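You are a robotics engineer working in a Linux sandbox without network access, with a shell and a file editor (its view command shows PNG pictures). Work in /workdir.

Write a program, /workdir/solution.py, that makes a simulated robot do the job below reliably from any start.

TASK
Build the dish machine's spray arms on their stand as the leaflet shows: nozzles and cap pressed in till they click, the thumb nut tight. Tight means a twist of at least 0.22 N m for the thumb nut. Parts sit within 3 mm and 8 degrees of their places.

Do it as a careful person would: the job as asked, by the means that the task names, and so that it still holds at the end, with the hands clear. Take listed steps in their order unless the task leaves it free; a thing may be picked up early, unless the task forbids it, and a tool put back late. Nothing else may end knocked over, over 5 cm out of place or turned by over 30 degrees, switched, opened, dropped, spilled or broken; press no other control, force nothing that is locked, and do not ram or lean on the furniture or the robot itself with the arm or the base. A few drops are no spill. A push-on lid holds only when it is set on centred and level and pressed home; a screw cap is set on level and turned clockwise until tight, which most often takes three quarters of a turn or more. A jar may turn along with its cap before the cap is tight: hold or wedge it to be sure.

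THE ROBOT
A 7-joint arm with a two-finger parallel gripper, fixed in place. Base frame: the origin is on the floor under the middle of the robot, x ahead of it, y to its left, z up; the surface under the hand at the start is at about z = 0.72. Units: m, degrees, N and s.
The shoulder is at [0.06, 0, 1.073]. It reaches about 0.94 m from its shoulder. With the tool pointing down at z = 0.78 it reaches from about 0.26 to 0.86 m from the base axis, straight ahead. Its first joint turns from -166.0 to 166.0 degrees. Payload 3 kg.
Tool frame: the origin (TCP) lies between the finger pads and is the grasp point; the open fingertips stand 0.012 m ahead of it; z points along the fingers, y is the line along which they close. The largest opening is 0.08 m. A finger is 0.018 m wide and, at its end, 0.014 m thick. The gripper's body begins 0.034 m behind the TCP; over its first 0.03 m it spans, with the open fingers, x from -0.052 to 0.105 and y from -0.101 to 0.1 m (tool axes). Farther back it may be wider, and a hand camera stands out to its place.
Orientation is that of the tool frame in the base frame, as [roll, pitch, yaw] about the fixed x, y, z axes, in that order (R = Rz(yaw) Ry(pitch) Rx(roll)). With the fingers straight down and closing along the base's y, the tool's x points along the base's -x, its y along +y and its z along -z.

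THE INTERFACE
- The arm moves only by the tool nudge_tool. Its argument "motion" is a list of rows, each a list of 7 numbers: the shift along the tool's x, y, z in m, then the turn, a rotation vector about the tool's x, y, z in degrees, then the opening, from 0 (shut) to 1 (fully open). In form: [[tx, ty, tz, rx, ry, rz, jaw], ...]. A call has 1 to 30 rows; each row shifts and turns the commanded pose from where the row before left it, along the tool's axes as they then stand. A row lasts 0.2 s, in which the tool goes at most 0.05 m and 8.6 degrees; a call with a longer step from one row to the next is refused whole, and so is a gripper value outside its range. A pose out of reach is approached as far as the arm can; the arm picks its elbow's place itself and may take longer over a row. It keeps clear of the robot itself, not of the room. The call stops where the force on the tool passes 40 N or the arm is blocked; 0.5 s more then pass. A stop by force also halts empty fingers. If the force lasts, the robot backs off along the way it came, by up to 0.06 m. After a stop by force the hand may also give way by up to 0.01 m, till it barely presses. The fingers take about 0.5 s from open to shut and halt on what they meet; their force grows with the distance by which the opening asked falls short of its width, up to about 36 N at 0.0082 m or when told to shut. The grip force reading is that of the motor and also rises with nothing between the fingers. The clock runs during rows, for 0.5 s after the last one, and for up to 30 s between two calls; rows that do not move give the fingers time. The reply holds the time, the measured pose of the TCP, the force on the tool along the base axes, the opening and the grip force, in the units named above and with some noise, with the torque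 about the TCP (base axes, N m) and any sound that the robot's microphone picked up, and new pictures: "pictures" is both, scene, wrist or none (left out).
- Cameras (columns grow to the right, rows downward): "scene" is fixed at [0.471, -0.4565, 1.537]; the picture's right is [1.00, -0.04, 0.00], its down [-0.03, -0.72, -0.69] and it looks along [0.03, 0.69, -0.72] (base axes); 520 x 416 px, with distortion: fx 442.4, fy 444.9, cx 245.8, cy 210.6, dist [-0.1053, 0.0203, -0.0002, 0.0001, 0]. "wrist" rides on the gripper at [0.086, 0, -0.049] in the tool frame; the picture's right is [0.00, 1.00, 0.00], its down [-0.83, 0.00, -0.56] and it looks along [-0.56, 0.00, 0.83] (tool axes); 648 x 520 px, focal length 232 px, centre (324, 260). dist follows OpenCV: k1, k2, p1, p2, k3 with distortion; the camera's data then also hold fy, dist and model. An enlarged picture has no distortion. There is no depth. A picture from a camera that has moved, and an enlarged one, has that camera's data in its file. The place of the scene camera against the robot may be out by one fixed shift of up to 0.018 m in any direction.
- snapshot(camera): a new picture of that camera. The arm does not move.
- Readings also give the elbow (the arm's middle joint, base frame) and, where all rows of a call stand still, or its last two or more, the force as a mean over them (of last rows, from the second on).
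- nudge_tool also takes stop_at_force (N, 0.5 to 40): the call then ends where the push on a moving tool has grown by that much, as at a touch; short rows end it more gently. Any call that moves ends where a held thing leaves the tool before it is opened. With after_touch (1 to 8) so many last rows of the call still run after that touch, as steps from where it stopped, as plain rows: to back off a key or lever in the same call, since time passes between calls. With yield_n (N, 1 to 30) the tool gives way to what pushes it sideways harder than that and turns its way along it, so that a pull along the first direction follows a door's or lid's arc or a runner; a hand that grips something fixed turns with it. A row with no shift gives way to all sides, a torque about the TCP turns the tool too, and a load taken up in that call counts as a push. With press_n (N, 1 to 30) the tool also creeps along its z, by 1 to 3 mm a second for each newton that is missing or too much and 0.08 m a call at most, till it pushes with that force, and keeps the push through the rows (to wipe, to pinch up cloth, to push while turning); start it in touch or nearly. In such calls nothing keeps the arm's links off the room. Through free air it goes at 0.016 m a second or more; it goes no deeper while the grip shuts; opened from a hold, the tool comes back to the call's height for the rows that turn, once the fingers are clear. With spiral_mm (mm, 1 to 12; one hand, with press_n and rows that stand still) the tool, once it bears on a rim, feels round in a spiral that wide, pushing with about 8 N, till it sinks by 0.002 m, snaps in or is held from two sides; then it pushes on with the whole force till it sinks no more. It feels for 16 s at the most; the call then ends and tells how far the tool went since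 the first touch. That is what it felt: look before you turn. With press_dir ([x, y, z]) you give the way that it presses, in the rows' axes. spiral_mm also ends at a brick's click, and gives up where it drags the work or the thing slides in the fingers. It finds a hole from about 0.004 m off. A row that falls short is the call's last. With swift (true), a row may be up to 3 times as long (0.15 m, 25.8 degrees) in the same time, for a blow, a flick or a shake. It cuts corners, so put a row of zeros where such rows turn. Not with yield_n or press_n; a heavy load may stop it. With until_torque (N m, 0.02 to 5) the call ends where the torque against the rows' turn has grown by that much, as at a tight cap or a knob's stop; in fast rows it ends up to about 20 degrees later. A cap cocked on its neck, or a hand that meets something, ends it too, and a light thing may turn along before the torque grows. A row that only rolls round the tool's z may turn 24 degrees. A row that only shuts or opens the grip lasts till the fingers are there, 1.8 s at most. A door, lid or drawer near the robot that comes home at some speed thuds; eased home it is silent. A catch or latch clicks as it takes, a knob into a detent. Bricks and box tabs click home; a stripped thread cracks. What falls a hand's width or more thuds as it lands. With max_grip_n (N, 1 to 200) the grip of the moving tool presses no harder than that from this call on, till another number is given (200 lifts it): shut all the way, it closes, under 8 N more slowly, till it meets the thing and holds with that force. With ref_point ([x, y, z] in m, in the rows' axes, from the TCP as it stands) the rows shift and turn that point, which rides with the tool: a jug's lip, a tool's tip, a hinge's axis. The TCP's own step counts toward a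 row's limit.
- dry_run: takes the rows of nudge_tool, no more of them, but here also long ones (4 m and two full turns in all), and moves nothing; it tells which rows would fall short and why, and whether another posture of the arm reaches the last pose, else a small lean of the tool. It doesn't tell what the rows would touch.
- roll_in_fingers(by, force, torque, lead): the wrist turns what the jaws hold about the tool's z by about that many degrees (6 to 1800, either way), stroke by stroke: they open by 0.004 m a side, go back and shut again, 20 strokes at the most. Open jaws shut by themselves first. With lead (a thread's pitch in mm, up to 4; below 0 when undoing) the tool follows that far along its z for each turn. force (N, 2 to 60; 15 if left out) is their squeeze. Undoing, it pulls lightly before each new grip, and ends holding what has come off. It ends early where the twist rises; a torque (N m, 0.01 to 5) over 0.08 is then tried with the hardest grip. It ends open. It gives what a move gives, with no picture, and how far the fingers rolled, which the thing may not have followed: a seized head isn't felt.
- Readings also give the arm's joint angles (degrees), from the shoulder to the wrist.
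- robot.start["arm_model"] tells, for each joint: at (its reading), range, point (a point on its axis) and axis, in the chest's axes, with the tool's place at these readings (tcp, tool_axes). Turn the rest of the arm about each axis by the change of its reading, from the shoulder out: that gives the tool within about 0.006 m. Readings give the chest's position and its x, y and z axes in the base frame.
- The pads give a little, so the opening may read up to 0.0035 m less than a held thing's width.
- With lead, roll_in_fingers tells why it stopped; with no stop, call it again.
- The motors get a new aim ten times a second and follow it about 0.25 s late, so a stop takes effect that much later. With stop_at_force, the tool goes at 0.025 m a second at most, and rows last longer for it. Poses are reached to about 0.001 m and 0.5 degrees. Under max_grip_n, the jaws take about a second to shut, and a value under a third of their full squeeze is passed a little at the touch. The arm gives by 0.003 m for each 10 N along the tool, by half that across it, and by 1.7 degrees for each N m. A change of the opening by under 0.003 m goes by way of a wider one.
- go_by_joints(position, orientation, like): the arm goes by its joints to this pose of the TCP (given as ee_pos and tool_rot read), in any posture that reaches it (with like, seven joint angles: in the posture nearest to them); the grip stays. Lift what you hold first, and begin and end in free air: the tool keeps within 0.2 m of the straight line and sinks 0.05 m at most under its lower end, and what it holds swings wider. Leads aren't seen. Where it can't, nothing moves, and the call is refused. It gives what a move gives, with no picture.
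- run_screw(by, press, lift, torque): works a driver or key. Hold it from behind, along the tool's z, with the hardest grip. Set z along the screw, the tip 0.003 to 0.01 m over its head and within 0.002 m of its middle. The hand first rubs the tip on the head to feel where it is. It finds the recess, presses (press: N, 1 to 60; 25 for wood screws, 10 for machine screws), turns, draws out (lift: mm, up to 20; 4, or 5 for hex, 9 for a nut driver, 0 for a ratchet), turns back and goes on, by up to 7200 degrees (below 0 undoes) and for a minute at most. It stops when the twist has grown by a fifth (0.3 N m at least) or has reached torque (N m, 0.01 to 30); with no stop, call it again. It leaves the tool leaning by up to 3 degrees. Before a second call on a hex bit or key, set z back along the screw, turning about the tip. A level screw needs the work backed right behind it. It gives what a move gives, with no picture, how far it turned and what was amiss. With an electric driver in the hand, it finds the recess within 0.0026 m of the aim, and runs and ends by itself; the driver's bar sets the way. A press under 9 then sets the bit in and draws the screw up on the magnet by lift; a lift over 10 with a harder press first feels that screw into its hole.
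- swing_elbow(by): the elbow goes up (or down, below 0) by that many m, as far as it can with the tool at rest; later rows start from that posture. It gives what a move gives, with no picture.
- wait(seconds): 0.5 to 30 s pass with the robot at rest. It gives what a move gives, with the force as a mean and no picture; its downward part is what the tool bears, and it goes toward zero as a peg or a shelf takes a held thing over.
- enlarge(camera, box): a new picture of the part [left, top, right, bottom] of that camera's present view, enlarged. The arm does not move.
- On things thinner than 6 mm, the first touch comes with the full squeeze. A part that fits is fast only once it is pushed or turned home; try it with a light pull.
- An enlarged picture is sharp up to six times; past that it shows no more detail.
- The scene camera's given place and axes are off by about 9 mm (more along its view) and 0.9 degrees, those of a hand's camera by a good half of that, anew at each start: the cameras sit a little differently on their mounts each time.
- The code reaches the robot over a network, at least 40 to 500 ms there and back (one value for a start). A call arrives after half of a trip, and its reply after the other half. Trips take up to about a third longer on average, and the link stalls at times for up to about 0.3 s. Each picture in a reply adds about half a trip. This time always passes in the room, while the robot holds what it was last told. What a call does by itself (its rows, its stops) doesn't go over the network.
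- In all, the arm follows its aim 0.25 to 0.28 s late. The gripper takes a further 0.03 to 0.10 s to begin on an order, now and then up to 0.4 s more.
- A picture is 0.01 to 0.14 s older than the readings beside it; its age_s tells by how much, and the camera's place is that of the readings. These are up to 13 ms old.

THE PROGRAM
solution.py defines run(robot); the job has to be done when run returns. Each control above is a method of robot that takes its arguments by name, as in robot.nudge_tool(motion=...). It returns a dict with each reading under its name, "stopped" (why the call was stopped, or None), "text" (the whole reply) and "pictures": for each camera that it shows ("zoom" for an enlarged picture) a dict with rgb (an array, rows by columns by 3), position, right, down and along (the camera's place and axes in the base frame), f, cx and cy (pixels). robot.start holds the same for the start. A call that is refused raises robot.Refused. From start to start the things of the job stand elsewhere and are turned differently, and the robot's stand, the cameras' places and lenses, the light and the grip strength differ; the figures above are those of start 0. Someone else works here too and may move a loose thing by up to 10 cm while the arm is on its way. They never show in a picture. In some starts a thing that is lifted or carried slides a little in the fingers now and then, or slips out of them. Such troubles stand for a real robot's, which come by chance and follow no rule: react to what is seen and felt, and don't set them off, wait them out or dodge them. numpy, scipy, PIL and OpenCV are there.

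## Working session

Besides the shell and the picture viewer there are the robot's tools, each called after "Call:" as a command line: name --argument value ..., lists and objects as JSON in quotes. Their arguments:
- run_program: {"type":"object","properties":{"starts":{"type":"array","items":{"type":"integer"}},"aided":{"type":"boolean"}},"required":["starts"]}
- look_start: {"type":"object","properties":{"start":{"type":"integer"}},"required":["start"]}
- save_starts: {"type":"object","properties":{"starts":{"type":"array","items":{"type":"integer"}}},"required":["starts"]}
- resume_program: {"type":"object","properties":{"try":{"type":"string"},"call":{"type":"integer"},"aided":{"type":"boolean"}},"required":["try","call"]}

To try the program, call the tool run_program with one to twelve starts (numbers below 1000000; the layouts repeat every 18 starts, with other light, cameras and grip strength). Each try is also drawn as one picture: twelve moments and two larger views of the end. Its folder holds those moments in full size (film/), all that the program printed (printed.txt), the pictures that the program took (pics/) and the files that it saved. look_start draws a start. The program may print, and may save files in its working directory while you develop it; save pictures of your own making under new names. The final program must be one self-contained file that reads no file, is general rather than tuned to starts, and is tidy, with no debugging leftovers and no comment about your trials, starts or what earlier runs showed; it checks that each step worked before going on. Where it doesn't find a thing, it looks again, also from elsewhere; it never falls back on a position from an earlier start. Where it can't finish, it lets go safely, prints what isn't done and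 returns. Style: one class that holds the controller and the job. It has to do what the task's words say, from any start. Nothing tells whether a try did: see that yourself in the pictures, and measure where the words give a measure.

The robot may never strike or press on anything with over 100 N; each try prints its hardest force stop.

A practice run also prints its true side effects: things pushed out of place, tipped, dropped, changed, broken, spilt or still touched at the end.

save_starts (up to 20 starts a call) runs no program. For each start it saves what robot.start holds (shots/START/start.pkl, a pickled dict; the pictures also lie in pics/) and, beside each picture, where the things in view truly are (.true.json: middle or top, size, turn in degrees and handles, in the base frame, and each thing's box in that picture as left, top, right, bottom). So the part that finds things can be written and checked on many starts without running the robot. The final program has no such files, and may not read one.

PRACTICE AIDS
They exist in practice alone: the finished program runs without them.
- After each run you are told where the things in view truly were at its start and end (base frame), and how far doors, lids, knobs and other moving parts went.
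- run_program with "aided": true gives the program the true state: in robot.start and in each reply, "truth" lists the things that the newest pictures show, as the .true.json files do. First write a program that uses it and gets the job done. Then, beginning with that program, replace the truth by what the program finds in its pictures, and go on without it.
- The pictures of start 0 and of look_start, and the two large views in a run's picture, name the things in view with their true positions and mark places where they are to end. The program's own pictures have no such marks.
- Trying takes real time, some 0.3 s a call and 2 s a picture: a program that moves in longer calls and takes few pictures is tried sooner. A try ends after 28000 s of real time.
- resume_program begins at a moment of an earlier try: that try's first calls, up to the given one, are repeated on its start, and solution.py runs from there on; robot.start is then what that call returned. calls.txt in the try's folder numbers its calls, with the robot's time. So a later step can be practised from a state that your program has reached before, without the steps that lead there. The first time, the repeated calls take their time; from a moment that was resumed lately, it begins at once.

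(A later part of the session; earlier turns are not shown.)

```bash
cd /workdir && ls && ls src dev && wc -l src/* && cat src/00_head.py src/01_shapes.py src/02_hand.py src/03_steps.py src/10_motion.py
```

```text
dev
pics
runs
shots
solution.py
src
src_v027
src_v033
src_v043
start0
tmp
dev:
P8.pkl
base.py
build.py
cal.py
cases.py
data8.py
drops.py
ed.py
eng.py
hand.py
m1.py
m2.py
m3.py
m4.py
m5.py
mont.py
odd.sh
pic.py
rec.py
replay.py
t1.py
t10.py
t11.py
t12.py
t13.py
t14.py
t15.py
t16.py
t17.py
t18.py
t19.py
t2.py
t20.py
t21.py
t22.py
t23.py
t24.py
t25.py
t26.py
t27.py
t28.py
t29.py
t3.py
t30.py
t31.py
t32.py
t33.py
t34.py
t35.py
t36.py
t37.py
t38.py
t39.py
t4.py
t40.py
t41.py
t42.py
t5.py
t6.py
t7.py
t8.py
t9.py
tr.sh
x1.py
x10.py
x2.py
x3.py
x4.py
x5.py
x6.py
x7.py
x8.py
x9.py

src:
00_head.py
01_shapes.py
02_hand.py
03_steps.py
10_motion.py
20_vision.py
30_find.py
40_plan.py
50_job.py
  165 src/00_head.py
   79 src/01_shapes.py
   19 src/02_hand.py
   57 src/03_steps.py
  224 src/10_motion.py
  250 src/20_vision.py
  409 src/30_find.py
  180 src/40_plan.py
  340 src/50_job.py
 1723 total
"""Builds the dish machine's spray arm set on its stand, in the leaflet's order.

Lengths are in mm and angles in degrees; poses are 4 x 4 matrices in the base frame.
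A thing's own frame has its origin in the middle of its underside and z upward.
"""
from collections import Counter
from functools import partial
from itertools import islice, product
from types import SimpleNamespace as Record

import cv2
import numpy as np
from numpy.linalg import inv, norm
from scipy.optimize import least_squares
from scipy.spatial.transform import Rotation

BROWN, PLAIN, RED, YELLOW, GREEN, BLUE = range(6)


def shift(x=0.0, y=0.0, z=0.0):
    pose = np.eye(4)
    pose[:3, 3] = x, y, z
    return pose


def turn(axis, angle):
    i, j = {"x": (1, 2), "y": (2, 0), "z": (0, 1)}[axis]
    pose = np.eye(4)
    pose[i, i] = pose[j, j] = np.cos(np.radians(angle))
    pose[j, i] = np.sin(np.radians(angle))
    pose[i, j] = -pose[j, i]
    return pose


def pointing(yaw=0.0, tilt=0.0):
    """The tool's axes when it points down; a positive tilt raises the hand camera."""
    return turn("z", yaw) @ turn("x", 180) @ turn("y", tilt)


def heading(vector):
    return np.degrees(np.arctan2(vector[..., 1], vector[..., 0]))


def to_pose(vector):
    """Pose from a shift and a rotation vector."""
    pose = shift(*vector[:3])
    pose[:3, :3] = Rotation.from_rotvec(vector[3:], degrees=True).as_matrix()
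    return pose


def to_vector(pose):
    return np.r_[pose[:3, 3], Rotation.from_matrix(pose[:3, :3]).as_rotvec(degrees=True)]


def apart(a, b):
    """How far two poses differ, with a degree counted as a mm."""
    return norm(to_vector(inv(a) @ b))


def apply(pose, points):
    return np.asarray(points) @ pose[:3, :3].T + pose[:3, 3]


def unit(vectors):
    return vectors / (norm(vectors, axis=-1, keepdims=True) + 1e-9)


def angle(a, b):
    return np.degrees(np.arccos(np.clip(unit(a) @ unit(b), -1, 1)))


def grid(*axes):
    return np.stack(np.meshgrid(*axes, indexing="ij"), -1).reshape(-1, len(axes)).astype(float)


def circle(radius, sides=48):
    a = np.arange(sides) * 2 * np.pi / sides
    return radius * np.c_[np.cos(a), np.sin(a)]


def rectangle(x, y, radius=0):
    corners = np.array([(1, 1), (-1, 1), (-1, -1), (1, -1)]) * (x - radius, y - radius)
    if not radius:
        return corners.astype(float)
    a = np.radians(np.arange(4)[:, None] * 90 + np.linspace(0, 90, 7))
    return (corners[:, None] + radius * np.stack([np.cos(a), np.sin(a)], -1)).reshape(-1, 2)


def solid(outline, levels, at=np.eye(4), hollow=False):
    """A convex outline swept along z; a level is z, or (z, growth of the outline there)."""
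    z, growth = np.array([v if isinstance(v, tuple) else (v, 0) for v in levels], float).T
    outline = np.array(outline, float)
    normals = unit(np.roll(outline, -1, 0) - outline)[:, ::-1] * (1, -1)
    return Record(outline=outline, normals=normals, offsets=(normals * outline).sum(1), z=z,
                  growth=growth, at=at, back=inv(at), hollow=hollow)


def solid_distance(s, points):
    """Signed distance of points from one solid; a hollow is open at both ends."""
    p = apply(s.back, points)
    if len(s.outline) >= 48:
        side = np.hypot(p[:, 0], p[:, 1]) - s.outline[0, 0]
    else:
        side = (s.normals @ p[:, :2].T - s.offsets[:, None]).max(0)
    side -= np.interp(p[:, 2], s.z, s.growth)
    end = np.maximum(s.z[0] - p[:, 2], p[:, 2] - s.z[-1]) - s.hollow
    return np.where((side > 0) & (end > 0), np.hypot(side, end), np.maximum(side, end))


def distance(solids, points):
    """Signed distance of points from a union of solids less its hollows."""
    d = np.min([solid_distance(s, points) for s in solids if not s.hollow], 0)
    inside = d < 0
    if inside.any():
        for s in solids:
            if s.hollow:
                d[inside] = np.maximum(d[inside], -solid_distance(s, points[inside]))
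    return d


def solid_edges(s, spacing):
    """Samples of a solid's edges: point, tangent and the normals of the two faces that meet."""
    count, before = len(s.outline), np.roll(s.normals, 1, 0)
    mitre = (s.normals + before) / (1 + (s.normals * before).sum(1))[:, None]
    loops = [np.c_[s.outline + g * mitre, np.full(count, z)] for z, g in zip(s.z, s.growth)]
    walls = [unit(np.c_[s.normals * dz, np.full(count, -dg)]) * (-1 if s.hollow else 1)
             for dz, dg in zip(np.diff(s.z), np.diff(s.growth))]
    lid = np.tile([0.0, 0.0, 1.0], (count, 1))
    faces, rows = [-lid, *walls, lid], []
    for k, loop in enumerate(loops):
        sides = np.roll(loop, -1, 0) - loop
        ends = np.cumsum(norm(sides, axis=1))
        n = max(14, int(ends[-1] / spacing))
        along = (np.arange(n) + 0.5) * ends[-1] / n
        i = np.searchsorted(ends, along)
        points = loop[i] + sides[i] - unit(sides[i]) * (ends[i] - along)[:, None]
        rows.append(np.stack([points, unit(sides[i]), faces[k][i], faces[k + 1][i]], 1))
    for k, wall in enumerate([] if s.hollow else walls):
        rise = loops[k + 1] - loops[k]
        n = int(round(norm(rise[0]) / spacing))
        rows += [np.stack([loops[k] + rise * (j + 0.5) / n, unit(rise), wall, np.roll(wall, 1, 0)], 1)
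                 for j in range(n)]
    rows = np.concatenate(rows) @ s.at[:3, :3].T
    rows[:, 0] += s.at[:3, 3]
    return rows


def shape(solids, spacing, colour=PLAIN, period=0):
    """A thing's model; period is the turn about z after which it looks the same (0: round)."""
    kept = []
    for s in solids:
        rows = solid_edges(s, spacing)
        others = [o for o in solids if o is not s and not o.hollow]
        if others and not s.hollow:
            rows = rows[distance(others, rows[:, 0] - 0.2 * (rows[:, 2] + rows[:, 3])) > 0]
        kept.append(rows)
    points, tangents, left, right = np.concatenate(kept).transpose(1, 0, 2)
    low, high = points.min(0), points.max(0)
    cloud = np.random.default_rng(0).uniform(low, high, (3000, 3))
    return Record(solids=solids, points=points, tangents=tangents, left=left, right=right,
                  sharp=(left * right).sum(1) < 0.78, low=low, high=high, middle=(low + high) / 2,
                  size=norm(high - low), body=cloud[distance(solids, cloud) < 0][:150],
                  colour=colour, period=period, outlines={})


def nozzle(stem, body, top, colour):
    return shape([solid(circle(stem), [(0, -1.2), 1.5, 9]),
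                  solid(circle(body), [9, 19.4, (24, top - body)]),
                  solid(circle(2.4), [23.9, 24], hollow=True)], 1.3, colour)


def spray_arm(length, width, height, holes, bore):
    boss = [(30, width), (22, 22), (-22, 22), (-30, width),
            (-30, -width), (-22, -22), (22, -22), (30, -width)]
    return shape([solid(rectangle(length, width, 8), [0, height]), solid(boss, [0, height]),
                  solid(rectangle(12.4, 12.4), [0, height], hollow=True)]
                 + [solid(circle(bore), [0, height], shift(x), True) for x in holes], 3, period=180)


def washer(radius, colour):
    bore = solid(circle(8.3), [(0, 1.2), 1.2, 8.8, (10, 1.2)], hollow=True)
    return shape([solid(circle(radius), [0, 10]), bore], 2.2, colour)


def cradle(x):
    horn = [(16.2, 35), (24, 35), (24, 45.5), (20, 45.5), (16.2, 40)]
    return [solid(rectangle(6, 24), [15, 35], shift(x))] + [
        solid(horn, [-6, 6], shift(x) @ turn("z", a) @ turn("x", 90)) for a in (90, -90)]


TABLE = 720.0
HIGH = TABLE + 320
UP = np.array([0.0, 0.0, 1.0])
REACHES = (2.4, 1.6, 1.1, 0.7, 0.5, 0.35)
WIDE_REACHES = (6, 4, 3, 2, 1.4, 1, 0.7)
LOOSE = (4, 4, 0.7, 6, 6, 12)
LEVEL = (4, 4, 0.005, 0.005, 0.005, 3)
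GRIPPED = (1.5, 1.5, 1.5, 0.5, 3, 0.5)
PACKING = 40000
SEEN = 0.3
HOVER = 50
DETOUR = 50
GIVE = np.array([0.15, 0.15, 0.4])
PITCH = 1.5
TIGHT = 0.22
NUT_HOME = 104
WASH_HOLES = (-52, 52, -91, 91, -130, 130)
CORNER_HOLES = (-169, 169)
RINSE_HOLES = (-55, 55, -100, 100)
RACK_HOLES = grid([-78, -26, 26, 78], [-52, 0, 52], [16])
SHAPES = {
    "robot": shape([solid(rectangle(165, 180), [-40, 0], shift(-60, 45)),
                    solid(circle(85), [0, 140, (250, 45), (410, 45)])], 30),
    "rack": shape([solid(rectangle(105, 80), [0, 16])]
                  + [solid(circle(5.4), [0, 16], shift(x, y), True) for x, y, _ in RACK_HOLES],
                  6, YELLOW, 180),
    "mat": shape([solid(rectangle(144.5, 110), [0, 8])], 6, GREEN, 180),
    "leaflet": shape([solid(rectangle(210, 1), [0, 297], shift(0, 0, 5) @ turn("x", -30))], 8, period=360),
    "stand": shape([solid(rectangle(170, 50), [4, 15]), solid(circle(8), [15, 100.5, (104.5, -2.2)]),
                    solid(circle(4.9), [104.5, 128.5, (131, -0.9)]), *cradle(-150), *cradle(150)],
                   3, period=180),
    "spindle tip": shape([solid(circle(4.9), [108, 128.5, (131, -0.9)])], 1),
    "thrust ring": washer(21.6, PLAIN),
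    "hub": shape([solid(circle(23), [0, 10]), solid(rectangle(12, 12), [10, 66, (69, -1.65)]),
                  solid(circle(8.3), [0, 69], hollow=True)], 2.2, period=90),
    "wash arm": spray_arm(188, 15, 20, WASH_HOLES + CORNER_HOLES, 5.05),
    "wash nozzle": nozzle(4.85, 9.45, 6.35, PLAIN),
    "corner nozzle": nozzle(4.85, 9.45, 6.35, RED),
    "spacer": shape([solid(rectangle(17.6, 17.6, 3.4), [0, 24]),
                     solid(rectangle(12.5, 12.5), [0, 24], hollow=True)], 2.2, period=90),
    "rinse arm": spray_arm(118, 11, 16, RINSE_HOLES, 4.3),
    "collar": washer(18.6, YELLOW),
    "thumb nut": shape([solid(circle(17.8, 12), [5.4, 16], turn("z", 15)), solid(circle(11), [0, 5.4]),
                        solid(circle(5.25), [0, 16], hollow=True)], 2, period=30),
    "rinse nozzle": nozzle(3.87, 7.95, 4.65, BLUE),
    "cap": shape([solid(circle(9.5), [(0, -0.5), 0.5, 13, (17, -3.4)]),
                  solid(circle(5.1), [0, 8], hollow=True)], 1.3, YELLOW),
}
NOZZLES = ("wash nozzle", "corner nozzle", "rinse nozzle")
REVERSIBLE = ("thrust ring", "spacer", "collar")
SMALL_PARTS = Counter({"thrust ring": 1, "hub": 1, "spacer": 1, "collar": 1, "thumb nut": 1, "cap": 1,
                       "wash nozzle": 6, "corner nozzle": 2, "rinse nozzle": 4})


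def block(x, y, z, spacing):
    """Points on the faces of a box that spans the given ranges."""
    points = grid(*(np.linspace(a, b, 2 * int(np.ceil((b - a) / spacing / 2)) + 1) for a, b in (x, y, z)))
    return points[((points == points.min(0)) | (points == points.max(0))).any(1)]


# The hand in the tool frame; a finger's y counts outward from its pad.
PAD_MIDDLE = 3.5
FINGERTIP = 12.0
CAMERA = np.array([86.0, 0.0, -49.0])
FINGER = np.concatenate([grid(np.linspace(-x, x, 5), np.linspace(0, y, 4), [z]) for x, y, z in (
    (9, 14, FINGERTIP), (9, 14, 4), (9, 15, -5), (10, 20, -14), (10.5, 26, -23), (10.5, 26, -33))])
PALM = np.concatenate([block((-18, 18), (-101, 101), (-60, -34), 10),
                       block((-29, 29), (-101, 101), (-110, -60), 18),
                       block((-52, -28), (-18, 18), (-82, -43), 10),
                       block((30, 80), (-6, 6), (-96, -70), 13),
                       apply(shift(*CAMERA) @ turn("y", -34), block((-17, 14), (-14, 14), (-27, 1), 9))])


def grip(width, at, depth, cost):
    """A hold: the tool's pose in a part's frame, with the fingertips a depth beyond the pose at."""
    return Record(width=width, cost=cost, pose=at @ shift(0, 0, depth - FINGERTIP))


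def top_grips(width, lowest, places=(0,)):
    """Holds from above that reach down to a height of the part."""
    holds = []
    for x, rise, tilt in grid(places, [0, 2], range(-50, 51, 10)):
        height = lowest + rise + abs(turn("y", tilt)[2, :3]) @ (9, 0, 4)
        cost = x * x / 60 + 2 * rise + abs(tilt) / 4 + 20 * (abs(tilt) > 30)
        holds.append(grip(width, shift(x, 0, height) @ pointing(0, tilt), 4, cost))
    return holds


def side_grips(width, waist, length, spin=0):
    """Holds for a part that has fallen over: from all round on its waist, and by its two ends."""
    holds = [grip(width, shift(0, 0, waist) @ pointing(spin, side * tilt), depth, 20 - depth + tilt / 10)
             for depth, tilt, side in grid([5, 2.5, 0.5], [40, 45, 50, 65, 90, 115, 130, 135, 155], [-1, 1])]
    return holds + [grip(length, shift(0, 0, length / 2) @ turn("y", 90) @ turn("z", a), 5, 32)
                    for a in (90, -90) if length < 60]


def step(kind, base, seat, mouth, drop, pressed=False):
    """A part goes on a base at a seat. It is a close fit from mouth, and may be let go from drop, above it."""
    return Record(kind=kind, base=base, seat=seat, mouth=mouth, drop=drop, pressed=pressed,
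                  depth=SHAPES[base].high[2] - seat[2, 3])


GRIPS = {
    "thrust ring": top_grips(44, 1.5),
    "hub": top_grips(24, 54) + side_grips(24, 52, 69) + side_grips(24, 30, 69) + side_grips(33, 52, 69, 45),
    "wash arm": top_grips(44, 3, (-15, -9, 0, 9, 15)) + top_grips(30, 4, (-41, 41)),
    "wash nozzle": top_grips(18.9, 10.5) + side_grips(18.9, 14, 24),
    "corner nozzle": top_grips(18.9, 10.5) + side_grips(18.9, 14, 24),
    "spacer": top_grips(35.8, 11) + side_grips(35.8, 15, 24),
    "rinse arm": top_grips(44, 7, (-15, 0, 15)) + top_grips(22, 4, (-41, 41)),
    "collar": top_grips(37.8, 1.5),
    "thumb nut": top_grips(35.4, 4) + side_grips(35.4, 8, 16),
    "rinse nozzle": top_grips(15.9, 10.5) + side_grips(15.9, 14, 24),
    "cap": top_grips(19, 3) + side_grips(19, 7, 17),
}
LEAFLET = [
    step("thrust ring", "stand", shift(0, 0, 15), 88, 78),
    step("hub", "stand", shift(0, 0, 25), 78, 35),
    step("wash arm", "stand", shift(0, 0, 35), 59, 25),
    *[step("wash nozzle", "wash arm", shift(x, 0, 11), 9, 5, True) for x in WASH_HOLES],
    *[step("corner nozzle", "wash arm", shift(x, 0, 11), 9, 5, True) for x in CORNER_HOLES],
    step("spacer", "stand", shift(0, 0, 55), 39, 32),
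    step("rinse arm", "stand", shift(0, 0, 79) @ turn("z", 90), 15, 6),
    step("collar", "stand", shift(0, 0, 95), 8, 3),
    step("thumb nut", "stand", shift(0, 0, 113), 18, 5),
    *[step("rinse nozzle", "rinse arm", shift(x, 0, 7), 9, 5, True) for x in RINSE_HOLES],
    step("cap", "stand", shift(0, 0, 122.5), 8.5, 3, True),
]


class SprayArmBuilder:
    """Finds the parts, plans the hand's ways among them and fits them one by one."""

    def __init__(self, robot):
        self.robot = robot
        self.clicked = False
        self.note(robot.start)
        self.aim, self.opening = self.tool, min(self.width, 80)
        self.camera_fix = np.eye(4)
        self.held = self.in_hand = None
        chest = shift(*np.multiply(robot.start["chest position"], 1000))
        model = robot.start["arm_model"]
        tool = chest @ shift(*np.multiply(model["tcp"], 1000))
        tool[:3, :3] = Rotation.from_matrix(np.transpose(model["tool_axes"])).as_matrix()
        points, axes = apply(chest, np.multiply(model["point"], 1000)), unit(np.array(model["axis"]))
        twists = np.zeros((7, 4, 4))
        twists[:, :3, :3] = np.cross(np.eye(3), axes[:, None])
        twists[:, :3, 3] = np.cross(points, axes)
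        low, high = np.transpose(model["range"])
        self.arm = Record(at=np.array(model["at"]), low=low, high=high, points=points, axes=axes,
                          twists=twists, tool=tool)
        self.lens = self.view(robot.start["pictures"]["wrist"])
        self.mount = inv(self.tool) @ self.lens.pose
        self.things, self.mishaps, self.maps = [], [], []
        self.add("robot", shift(*points[0]) @ shift(0, 0, -333))

    def add(self, kind, pose, score=1.0):
        self.things.append(Record(kind=kind, model=SHAPES[kind], pose=pose, score=score, fitted=False))
        return self.things[-1]

    def thing(self, kind):
        return next((t for t in self.things if t.kind == kind), None)

    # ---- Moving ----

    def note(self, reply):
        """Keeps a reply's readings; returns why the call was stopped, if it was."""
        self.tool = shift(*np.multiply(reply["ee_pos"], 1000))
        self.tool[:3, :3] = Rotation.from_euler("xyz", reply["tool_rot"], degrees=True).as_matrix()
        self.joints = np.array(reply["joint angles"])
        self.width = reply["width"] * 1000
        self.force = np.array(reply["ft_force"])
        self.twist = reply["wrist_torque"][2]
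        self.clicked |= any(sound in str(reply.get("heard")) for sound in ("snap", "click"))
        return reply["stopped"]

    def send(self, rows, **options):
        """Runs rows of a shift, a turn and an opening; returns why they were stopped, if they were."""
        for first in range(0, len(rows), 30):
            batch = np.array(rows[first:first + 30], float)
            motion = (batch / (1000, 1000, 1000, 1, 1, 1, 80)).tolist()
            stopped = self.note(self.robot.nudge_tool(motion=motion, **options))
            for row in batch:
                self.aim = self.aim @ to_pose(row[:6])
            if stopped:
                self.aim = self.tool
                return stopped
            unloaded = shift(*-self.force * GIVE) @ self.tool
            if "press_n" in options or apart(unloaded, self.aim) > 4:
                self.aim = unloaded
        return None

    def move(self, *steps, pace=45.0, rest=0, **options):
        """Goes straight through poses; a number among the steps is a new opening of the fingers."""
        rows, at = [], self.aim
        for step in steps:
            if np.isscalar(step):
                self.opening = step
                rows.append([0] * 6 + [step])
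                continue
            way = to_vector(inv(at) @ step)
            count = int(max(norm(way[:3]) / pace, norm(way[3:]) / 8)) + 1
            for k in range(count):
                along = way[:3] @ to_pose(way * k / count)[:3, :3]
                rows.append([*along / count, *way[3:] / count, self.opening])
            at = step
        return self.send(rows + [[0] * 6 + [self.opening]] * rest, **options)

    def roll(self, by, pace, pitch=0.0, **options):
        """Turns the tool about its z and follows a thread's pitch."""
        count = int(abs(by) / pace) + 1
        return self.send([[0, 0, pitch * by / 360 / count, 0, 0, by / count, self.opening]] * count, **options)

    def chain(self, joints):
        """The tool's poses and the joints' points and axes for rows of joint angles."""
        pose, points, axes = np.tile(np.eye(4), (len(joints), 1, 1)), [], []
        turns = np.radians(joints - self.arm.at).T[:, :, None, None]
        for twist, point, axis, a in zip(self.arm.twists, self.arm.points, self.arm.axes, turns):
            points.append(pose[:, :3, :3] @ point + pose[:, :3, 3])
            axes.append(pose[:, :3, :3] @ axis)
            pose = pose @ (np.eye(4) + np.sin(a) * twist + (1 - np.cos(a)) * (twist @ twist))
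        return pose @ self.arm.tool, np.stack(points, 1), np.stack(axes, 1)

    def postures(self, goals):
        """The easiest joint angles for tool poses and their strain (inf: out of reach)."""
        goals = np.repeat(goals, 3, 0)
        seeds = np.tile([[0.0, 20, 0, 120, 0, 45, 0], [0, 20, 0, 140, 80, 30, -80], [0, 20, 0, 140, -80, 30, 80]],
                        (len(goals) // 3, 1))
        seeds[:, 0] = heading(goals[:, :3, 3] - 200 * goals[:, :3, 2] - self.arm.points[0])
        seeds[:, 6] = (seeds[:, 6] + seeds[:, 0] - heading(goals[:, :3, 1]) + 315) % 360 - 225
        joints, strain = self.solve(goals, seeds)
        best = (strain.reshape(-1, 3) + (0, 0.3, 0.3)).argmin(1) + np.arange(0, len(goals), 3)
        return joints[best], strain[best]

    def solve(self, goals, seeds):
        """Joint angles for tool poses, found from seeds and kept off their limits, and their strain."""
        goals = np.asarray(goals)
        joints = np.broadcast_to(seeds, (len(goals), 7))
        easy = self.arm.low + (20, 15, 20, 44, 20, 25, 15), self.arm.high - (20, 15, 20, 10, 20, 60, 15)
        liking = np.array([0, 0, 4, 0, 1, 0, 0]) * 2e-4
        for pull in np.r_[np.full(14, 10.0), 3, 1, 0.3, 0, 0, 0]:
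            poses, points, axes = self.chain(joints)
            spin = Rotation.from_matrix(goals[:, :3, :3] @ poses[:, :3, :3].transpose(0, 2, 1)).as_rotvec()
            error = np.c_[(goals - poses)[:, :3, 3] / 300, spin]
            slopes = np.dstack([np.cross(axes, poses[:, None, :3, 3] - points) / 300, axes])
            excess = joints - np.clip(joints, *easy)
            stiffness = pull * (liking + 2e-3 * (excess != 0) + 5e-4) + 3e-4
            spring = pull * np.radians(liking * joints + 2e-3 * excess)
            step = np.degrees(np.linalg.solve(slopes @ slopes.transpose(0, 2, 1) + stiffness[:, None] * np.eye(7),
                                              slopes @ error[..., None] - spring[..., None])[..., 0])
            step /= np.maximum(1, abs(step).max(1, keepdims=True) / 20)
            joints = np.clip(joints + step, self.arm.low + 2, self.arm.high - 2)
        strain = ((excess / 7) ** 2).sum(1) + (liking * joints ** 2).sum(1)
        return joints, np.where(norm(error, axis=1) < 0.002, strain, np.inf)

    def seconds(self, start, end):
        """About how long the arm takes between postures."""
        return (abs(end - start) * (1, 1, 0.5, 1, 1, 1, 0.8)).max(-1) / 30

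    def gaps(self, points, enough, radii=0.0, ignore=()):
        """How far balls are from the table and the things on it, as far as that is under enough."""
        radii = np.broadcast_to(radii, len(points))
        bottoms = points[:, 2] - radii
        gaps = np.minimum(enough, bottoms - TABLE)
        for thing in self.things:
            if any(thing is other for other in ignore):
                continue
            model = thing.model
            top = apply(thing.pose, model.middle)[2] + abs(thing.pose[2, :3]) @ (model.high - model.middle)
            low = np.flatnonzero(bottoms < top + enough)
            local = (points[low] - thing.pose[:3, 3]) @ thing.pose[:3, :3]
            size = radii[low] + (thing.kind == "leaflet") * np.clip(local[:, 2] / 8, 2, 8)
            near = np.maximum(model.low - local, local - model.high).max(1) - size < enough
            if near.any():
                gaps[low[near]] = np.minimum(gaps[low[near]], distance(model.solids, local[near]) - size[near])
        return gaps

    def clearance(self, joints, opening, enough, part=None, shifts=((0, 0, 0),)):
        """The least gap between the room and the arm in these postures, shifted in these ways.

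        A part that is named does not count; otherwise what the hand holds counts as the arm's.
        """
        poses, points, axes = self.chain(np.atleast_2d(joints))
        finger = FINGER + (0, opening / 2, 0)
        load = [apply(self.in_hand, self.held.model.points[::3])] if self.held and not part else []
        hand = np.concatenate([PALM, finger, finger * (1, -1, 1), *load, grid([0], [0], [-150, -190, -230])])
        links = [points[:, 4] - back * axes[:, 4] + side * axes[:, 5] for back, side in
                 [*grid([0, 60, 120], [-55, 0, 55]), *grid([180, 240, 300, 360], [0])]]
        balls = np.concatenate([hand @ poses[:, :3, :3].transpose(0, 2, 1) + poses[:, None, :3, 3],
                                np.stack(links, 1)], 1)
        balls = np.concatenate([balls + offset for offset in shifts])
        radii = np.zeros(balls.shape[:2])
        radii[:, :len(PALM)], radii[:, len(hand) - 3:] = 2, 60
        return self.gaps(balls.reshape(-1, 3), enough, radii.ravel(), (part, self.held)).min()

    def stations(self, pose, joints):
        """Poses on a way up from a pose, drawn toward the middle of the arm's reach as far as need be."""
        outward = (pose[:3, 3] - self.arm.points[0]) * (1, 1, 0)
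        aside = unit(outward) * np.sign(480 - norm(outward))
        rises, slants = [0, 25, 50, 80, 110, 150, 200, 260, 330], np.array([0, 0.3, 0.6, 1.0])
        poses = [shift(*aside * slant * max(rise - 30, 0) + (0, 0, rise)) @ pose
                 for rise, slant in grid(rises, slants)]
        postures, strain = self.solve(poses, joints)
        strain = strain.reshape(len(rises), -1)
        cut_off = np.logical_or.accumulate(np.isinf(strain))
        best = (strain + 2 * slants + 100 * cut_off).argmin(1) + len(slants) * np.arange(len(rises))
        return [Record(pose=poses[k], joints=postures[k], rise=rise, cut_off=cut_off.flat[k])
                for k, rise in zip(best, rises) if np.isfinite(strain.flat[k])]

    def route(self, goal, joints, margin):
        """The two stations of the lowest way to a pose that keeps a margin from everything."""
        opening = self.width if self.held else self.opening

        def clear(postures):
            return self.clearance(postures, opening, margin) >= margin

        starts, ends = ([s for s in self.stations(*end) if clear(s.joints)]
                        for end in ((self.tool, self.joints), (goal, joints)))
        pairs = [(a, b) for a in starts for b in ends]
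        for a, b in sorted(pairs, key=lambda pair: sum(s.rise + 40 * (s.rise > 0) + 700 * s.cut_off for s in pair)):
            count = int(abs(a.joints - b.joints)[:6].max() / 3 + abs(a.joints - b.joints)[6] / 12) + 3
            way = np.linspace(a.joints, b.joints, count)
            if clear(way[1::4]) and clear(way):
                return a, b
        return None

    def swing(self, pose, joints, splits=2):
        """Goes by the joints to a pose, in halves where the robot refuses the whole way."""
        try:
            stopped = self.note(self.robot.go_by_joints(
                position=(pose[:3, 3] / 1000).tolist(), like=joints.tolist(),
                orientation=Rotation.from_matrix(pose[:3, :3]).as_euler("xyz", degrees=True).tolist()))
            self.aim = self.tool if stopped else pose
            return stopped
        except self.robot.Refused as refusal:
            if not splits:
                return str(refusal)
        half = (self.joints + joints) / 2
        return (self.swing(self.chain(half[None])[0][0], half, splits - 1)
                or self.swing(pose, joints, splits - 1))

    def travel(self, goal, joints):
        """Rises, crosses and sinks to a pose in free air and rests there; tells whether it got there."""
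        way, sink = to_vector(inv(self.tool) @ goal), []
        if norm(way[:3]) > 15 or norm(way[3:]) > 12:
            start, end = self.route(goal, joints, 18) or self.route(goal, joints, 9) or (None, None)
            if not start:
                return False
            lift = [shift(0, 0, 30) @ self.tool] * (start.rise > 30) + [start.pose]
            sink = [shift(0, 0, height) @ goal for height in (30, 10) if height < end.rise]
            if (start.rise and self.move(*lift)) or self.swing(end.pose, end.joints):
                return False
        return not self.move(*sink, goal, rest=2) and norm((self.tool - goal)[:3, 3]) < 7
```

```bash
cd /workdir && cat src/50_job.py
```

```text
    # ---- The job ----

    def holding(self):
        """Whether the part is still between the fingers; if it has slipped out, it counts as lost."""
        if self.held:
            self.held.pose = self.tool @ self.in_hand
            if self.width < self.taken.grip.width - 5:
                self.lose(self.held)
        return bool(self.held)

    def lower(self, goal, pace=4.0, touches=2):
        """Goes to a pose with care and stops at a firm touch; tells whether the tool got there."""
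        for _ in range(touches):
            if not self.move(goal, pace=pace, stop_at_force=8):
                break
        return norm((self.tool - goal)[:3, 3]) < 3

    def press(self, force, rows, **options):
        """Pushes straight down with a force for so many rows."""
        self.move(rest=rows, press_n=force, press_dir=(-self.tool[2, :3]).tolist(), **options)

    def let_go(self, rise):
        """Eases off until the tool presses no more, opens the fingers a little and rises."""
        self.held = None
        self.move(self.tool, rest=3)
        eased = shift(*self.force * GIVE + 0.5 * UP) @ self.aim
        for _ in range(3):
            if not self.move(eased, eased, min(self.taken.grip.width + 8, 80)):
                break
        self.move(shift(0, 0, rise) @ self.aim, pace=15, rest=1)

    def push(self, part):
        """Tries to push a part that the fingers cannot get round into the open."""
        plan = self.pushing(part)
        if plan and self.travel(shift(*plan.backs[-1]) @ plan.pose, plan.joints):
            self.move(0)
            if self.lower(shift(*plan.backs[0]) @ plan.pose) and self.lower(plan.pose):
                self.lower(shift(*plan.way) @ plan.pose)
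            self.move(*(shift(*back) @ self.tool for back in plan.backs), pace=12)

    def approach(self, step, parts, aside):
        """Takes the hand over one of the parts and measures it; returns the plan for taking it."""
        plan = self.plan(step, parts, aside)
        part = plan.part if plan else parts[0]
        for looks in range(4):
            if not plan:
                self.push(part)
                return self.lose(part)
            hover = shift(*HOVER * plan.back) @ plan.pose
            if looks and apart(hover, self.aim) < 12:
                break
            self.opening = max(self.opening, plan.opening)
            if not self.travel(hover, plan.joints):
                return self.mishaps.append(plan.pose)
            if looks < 3:
                view = self.picture(apply(part.pose, part.model.middle), min(0.7 * part.model.size + 10, 110))
                if not self.examine(part, view):
                    return self.lose(part)
                plan = self.plan(step, [part], aside)
        return plan

    def fetch(self, step, parts, aside=False):
        """Tries to take one of the parts for a step, or so as to lay it aside."""
        plan = self.approach(step, parts, aside)
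        if not plan:
            return
        self.opening, self.taken = plan.opening, plan
        self.move(*(shift(*height * plan.back) @ plan.pose for height in (HOVER, 36, 28)))
        if self.lower(plan.pose):
            self.move(0)
        if self.opening or abs(self.width + 0.7 - plan.grip.width) > 3:
            self.mishaps.append(plan.pose)
            if self.width < 3:
                self.lose(plan.part)
            self.let_go(40)
            return
        self.held, self.in_hand = plan.part, inv(self.tool) @ plan.pose @ inv(plan.grip.pose)
        self.in_hand[1, 3] -= apply(self.in_hand, plan.part.model.middle)[1]
        self.move(shift(0, 0, 25) @ self.aim, pace=9)

    def set_down(self, plan=None):
        """Lays the held part down as planned, or else where it was taken."""
        for way in filter(None, (plan, self.taken)):
            if self.holding() and self.travel(shift(0, 0, 25) @ way.pose, way.joints) and self.holding():
                self.lower(way.pose, 2)
                self.held.pose = way.rest
                self.mishaps.append(way.pose)
                self.let_go(40)

    def make_room(self, todo):
        """Lays aside the loose parts near the stand that the coming steps would shut in."""
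        for kind, last in {step.kind: k for k, step in enumerate(todo) if k}.items():
            count = sum(step.kind == kind for step in todo)
            for _ in range(count + 3):
                self.search(kind, count)
                cramped = [part for part in self.loose(kind)
                           if norm((part.pose - self.thing("stand").pose)[:2, 3]) < 260
                           and self.hardship(part, todo[:last]) > self.hardship(part) + 8]
                if not cramped:
                    break
                self.fetch(todo[last], cramped, True)
                self.set_down(self.taken.onward)
                if self.holding():
                    raise RuntimeError(f"the {kind} could not be laid aside")

    def measure_held(self, view):
        """Finds how the part sits in the fingers, in which it may have slid; tells whether it shows."""
        part, model = self.held, self.held.model
        view.free[:], view.colours[:] = True, model.colour
        offsets = grid(range(-10, 11), [0], range(-10, 11)) @ self.tool[:3, :3].T
        swung = [self.tool @ turn("y", k * min(6, 500 / model.size)) @ self.in_hand for k in range(-6, 7)]
        scores = np.array([self.scan(model, start, offsets, [view], 0.8) for start in swung])
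        i, j = np.unravel_index(scores.argmax(), scores.shape)
        kept, slid = (self.fit(model, start, [view], REACHES + REACHES[2:], (start, self.tool[:3, :3], GRIPPED))
                      for start in (part.pose, shift(*offsets[j]) @ swung[i]))
        part.score, pose = slid if slid[0] > kept[0] + 0.03 else kept
        if part.score > SEEN:
            part.pose, self.in_hand = pose, inv(self.tool) @ pose
        return part.score > SEEN

    def measure_base(self, base, view):
        """Measures the stand by its spindle's tip, or an arm on it; tells whether the view shows it.

        The height gives a little in the fit, or a low view would read an error in it as one in distance.
        """
        detail, height = SHAPES["spindle tip"] if base.kind == "stand" else None, base.pose[2, 3]
        there = self.refit(base, [view], (1, 1, 0.5, 0.005, 0.005, 0.005 if detail else 0.5), REACHES, detail)
        base.pose = shift(0, 0, height - base.pose[2, 3]) @ base.pose
        return there

    def find_work(self):
        """Looks for the stand anew and takes along the parts that are fitted on it."""
        stand = self.thing("stand")
        before, middle = stand.pose, stand.pose[:3, 3]
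        views = [self.look(middle, None, 380, heading(-middle) + side) for side in (-40, 40)]
        if not self.refit(stand, views, LEVEL, WIDE_REACHES):
            stand.pose = self.seek("stand", views)
            stand.pose = stand.pose @ turn("z", 180 * (stand.pose[:3, 0] @ before[:3, 0] < 0))
        for thing in self.things:
            if thing.fitted:
                thing.pose = stand.pose @ inv(before) @ thing.pose
                if "arm" in thing.kind:
                    self.refit(thing, views, LEVEL, WIDE_REACHES)

    def line_up(self, step):
        """Takes the held part over its seat, by pictures that show both; returns the way to place it."""
        part, base = self.held, self.thing(step.base)
        over = shift(0, 0, step.depth + (17 if part.model.size < 40 else 34))
        blocked = part.model.size > 75
        for attempt in range(6):
            hold = Record(pose=inv(self.in_hand), width=self.taken.grip.width)
            plan = self.placing(step, part, hold) or self.placing(step, part, hold, 1.5)
            if not plan:
                return self.set_down(self.laying(step, part, hold, {}))
            # A part that would block the sight of the spindle waits beside it.
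            beside = step.base == "stand" and (blocked or plan.pose[2, 0] > 0.25)
            away = np.sign(plan.pose[:3, 1] @ (plan.pose - self.thing("leaflet").pose)[:3, 3])
            offset = (min(part.model.size, 55) + 10 * attempt) * away * beside
            arrived = self.travel(over @ plan.pose @ shift(0, offset), plan.joints)
            if not self.holding():
                return None
            if not arrived:
                self.mishaps.append(plan.pose)
                continue
            radius = min(0.6 * part.model.size + 12, 90)
            held = self.measure_held(self.picture(apply(part.pose, part.model.middle), radius))
            there = self.measure_base(base, self.picture(apply(self.seat(step), (step.depth - 3) * UP), 32))
            aim = self.seat(step) @ plan.spin @ inv(self.in_hand)
            change, plan.pose = to_vector(inv(plan.pose) @ aim), aim
            if ((held and there) or attempt > 2) and norm(change[:3]) < 2.5 and norm(change[3:]) < 4:
                plan.over = over @ aim
                return plan
            blocked |= not there
            if attempt == 2 and not there:
                self.find_work()
        return self.set_down()

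    def insert(self, step, plan, feel):
        """Lowers the held part to its seat, if wished feeling for the way in; tells whether it is in."""
        def above(rise):
            return shift(0, 0, rise) @ plan.pose

        def height():
            return (self.tool - plan.pose)[2, 3]

        def entered():
            return self.clicked or height() < min(plan.lift + 3, step.mouth - 2.5)

        threaded = step.depth > step.mouth
        self.move(plan.over, plan.over, above(step.depth + 7), pace=20, rest=1)
        if threaded and self.holding():
            self.lower(above(step.mouth + 7))
        if abs(height() - step.mouth - 7) < 3:
            self.swing(above(step.mouth + 3), self.joints, 0)
        if not self.holding():
            return False
        self.clicked = False
        if step.pressed:
            self.press(14 if plan.lift < 1 else 9, 10)
        else:
            goal = above(plan.lift)
            for _ in range(3):
                if self.lower(goal, 2 if step.mouth < 20 else 4, 1):
                    break
                goal[:2, 3] = self.tool[:2, 3]
        if (feel or threaded) and not entered():
            self.press(12, 5, spiral_mm=4)
            if not entered():
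                self.lower(shift(0, 0, plan.lift - height()) @ self.tool)
        if entered() and norm((self.tool - plan.pose)[:2, 3]) < 5:
            return True
        self.mishaps.append(plan.pose)
        self.move(shift(0, 0, (plan.over - self.tool)[2, 3]) @ self.tool, pace=15)
        return False

    def press_home(self, step, part):
        """Presses on a part that stands in its seat, with the shut fingers, until it clicks."""
        plan = self.placing(step, part, grip(0, shift(0, 0, part.model.high[2]) @ pointing(), 0, 0))
        if plan and self.travel(shift(0, 0, step.depth + 12) @ plan.pose, plan.joints):
            self.move(0, shift(0, 0, step.depth + 2) @ plan.pose, pace=5)
            for force in (14, 22):
                if not self.clicked and self.tool[2, 3] > plan.pose[2, 3] - 3:
                    self.press(force, 8)
            self.move(shift(0, 0, 25) @ self.tool, 40)

    def seated(self, part, seat):
        """Whether pictures show a part at its seat; its pose is then brought up to date."""
        middle, radius = apply(seat, part.model.middle), min(0.7 * part.model.size + 10, 130)
        for side in (None, 60, -60):
            view = (self.picture(middle, radius) if side is None else
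                    self.look(middle, radius, 200, heading(self.tool[:3, 0]) + side))
            part.pose = seat
            if self.refit(part, [view], (0.3, 0.3, 2, 1, 1, 4), (5, 3.5) + REACHES):
                error = to_vector(inv(seat) @ part.pose)
                part.pose = seat @ turn("z", error[5])
                if norm(error[:3]) < 2 and norm(error[3:5 + (part.model.period > 30)]) < 6:
                    return True
        return False

    def put(self, step, feel):
        """Tries to fit the held part; tells whether it is fitted."""
        part = self.held
        plan = self.line_up(step)
        if not (plan and self.insert(step, plan, feel)):
            return False
        part.pose = self.seat(step)
        self.let_go(30)
        if step.pressed and not self.clicked:
            self.press_home(step, part)
        part.fitted = self.seated(part, self.seat(step)) or (step.pressed and self.clicked)
        return part.fitted

    def snug(self):
        """Turns the held nut on in small steps while it resists; returns the most twist that it bore."""
        twists, most = [0.0, 0.0], 0.0
        for count in range(50):
            self.roll(2, 5, PITCH)
            twists.append(self.twist)
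            most = max(most, np.mean(twists[-3:]))
            if most > 2 * TIGHT or np.mean(twists[-3:]) < most - 0.1 or (count > 9 and most < 0.08):
                break
        return most

    def tighten(self):
        """Screws the thumb nut down, stroke by stroke, until it is tight."""
        nut, stand = self.thing("thumb nut"), self.thing("stand")
        hold = min(GRIPS[nut.kind], key=lambda grip: grip.cost)
        home = stand.pose @ shift(0, 0, NUT_HOME)
        rise, stiff, twists = (nut.pose - home)[2, 3], False, [0.0]
        poses = np.array([nut.pose @ spin @ hold.pose for spin in self.spins(nut)])
        joints, strain = self.postures(poses)
        k = np.argmin(strain + abs(joints[:, 6] - self.arm.low[6] - 40) / 10)
        if not self.travel(shift(0, 0, 25) @ poses[k], joints[k]):
            raise RuntimeError("the thumb nut is out of reach")
        begin = shift(0, 0, -rise) @ poses[k]
        for _ in range(26):
            self.move(shift(0, 0, rise) @ begin, 0, pace=10)
            if stiff:
                twists.append(self.snug())
            stiff = not stiff and self.roll(239, 24, PITCH, until_torque=0.17)
            rolled = (heading(begin[:3, 0]) - heading(self.tool[:3, 0]) + 30) % 360 - 30
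            rise = max(rise - PITCH * rolled / 360, 0)
            self.move(hold.width + 12)
            if twists[-1] > 1.7 * TIGHT or np.sum(np.greater(twists, 1.2 * TIGHT)) == 2:
                break
            flats = nut.model.period * round(rolled / nut.model.period) if stiff else rolled
            begin = begin @ turn("z", rolled - flats)
            self.roll(-flats, 24)
        self.move(shift(0, 0, 40) @ self.aim, rest=1)
        if max(twists) < 1.15 * TIGHT or not self.seated(nut, home):
            raise RuntimeError("the thumb nut is not tight")
        arm = self.thing("rinse arm")
        across = arm.pose[:3, 1] * (arm.pose[:3, 1] @ self.tool[:3, 0])
        view = self.look(arm.pose[:3, 3], 130, 230, heading(across))
        self.refit(arm, [view], (0.5, 0.5, 0.005, 0.005, 0.005, 5), (9, 7) + WIDE_REACHES)

    def do(self, step):
        """Does one step of the leaflet."""
        self.mishaps, puts = [], 0
        for _ in range(18):
            if not self.holding():
                self.search(step.kind)
                if not self.loose(step.kind):
                    raise RuntimeError(f"no {step.kind} is to be seen")
                self.fetch(step, self.loose(step.kind))
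            elif self.put(step, puts > 0):
                return
            else:
                puts += 1
        raise RuntimeError(f"the {step.kind} could not be fitted")

    def build(self, todo):
        """Does the steps in their order and strikes each from the list once it is done."""
        while todo:
            if todo[0].kind not in SMALL_PARTS:
                self.make_room(todo)
            self.do(todo[0])
            if todo[0].kind == "thumb nut":
                self.tighten()
            del todo[0]

    def run(self):
        todo = list(LEAFLET)
        try:
            if not (self.survey() or self.survey()):
                raise RuntimeError("the hand camera could not be calibrated")
            self.last_seen = self.lookouts.mean(0)
            for kind, count in SMALL_PARTS.items():
                self.search(kind, count)
            self.build(todo)
            print("The spray arms are built.")
        except (RuntimeError, self.robot.Refused) as trouble:
            print(f"Stopped: {trouble}. Not done: {', '.join(step.kind for step in todo)}.")
            if self.holding():
                self.set_down()
        self.move(shift(0, 0, max(TABLE + 220 - self.tool[2, 3], 0)) @ self.tool)


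def run(robot):
    SprayArmBuilder(robot).run()
```

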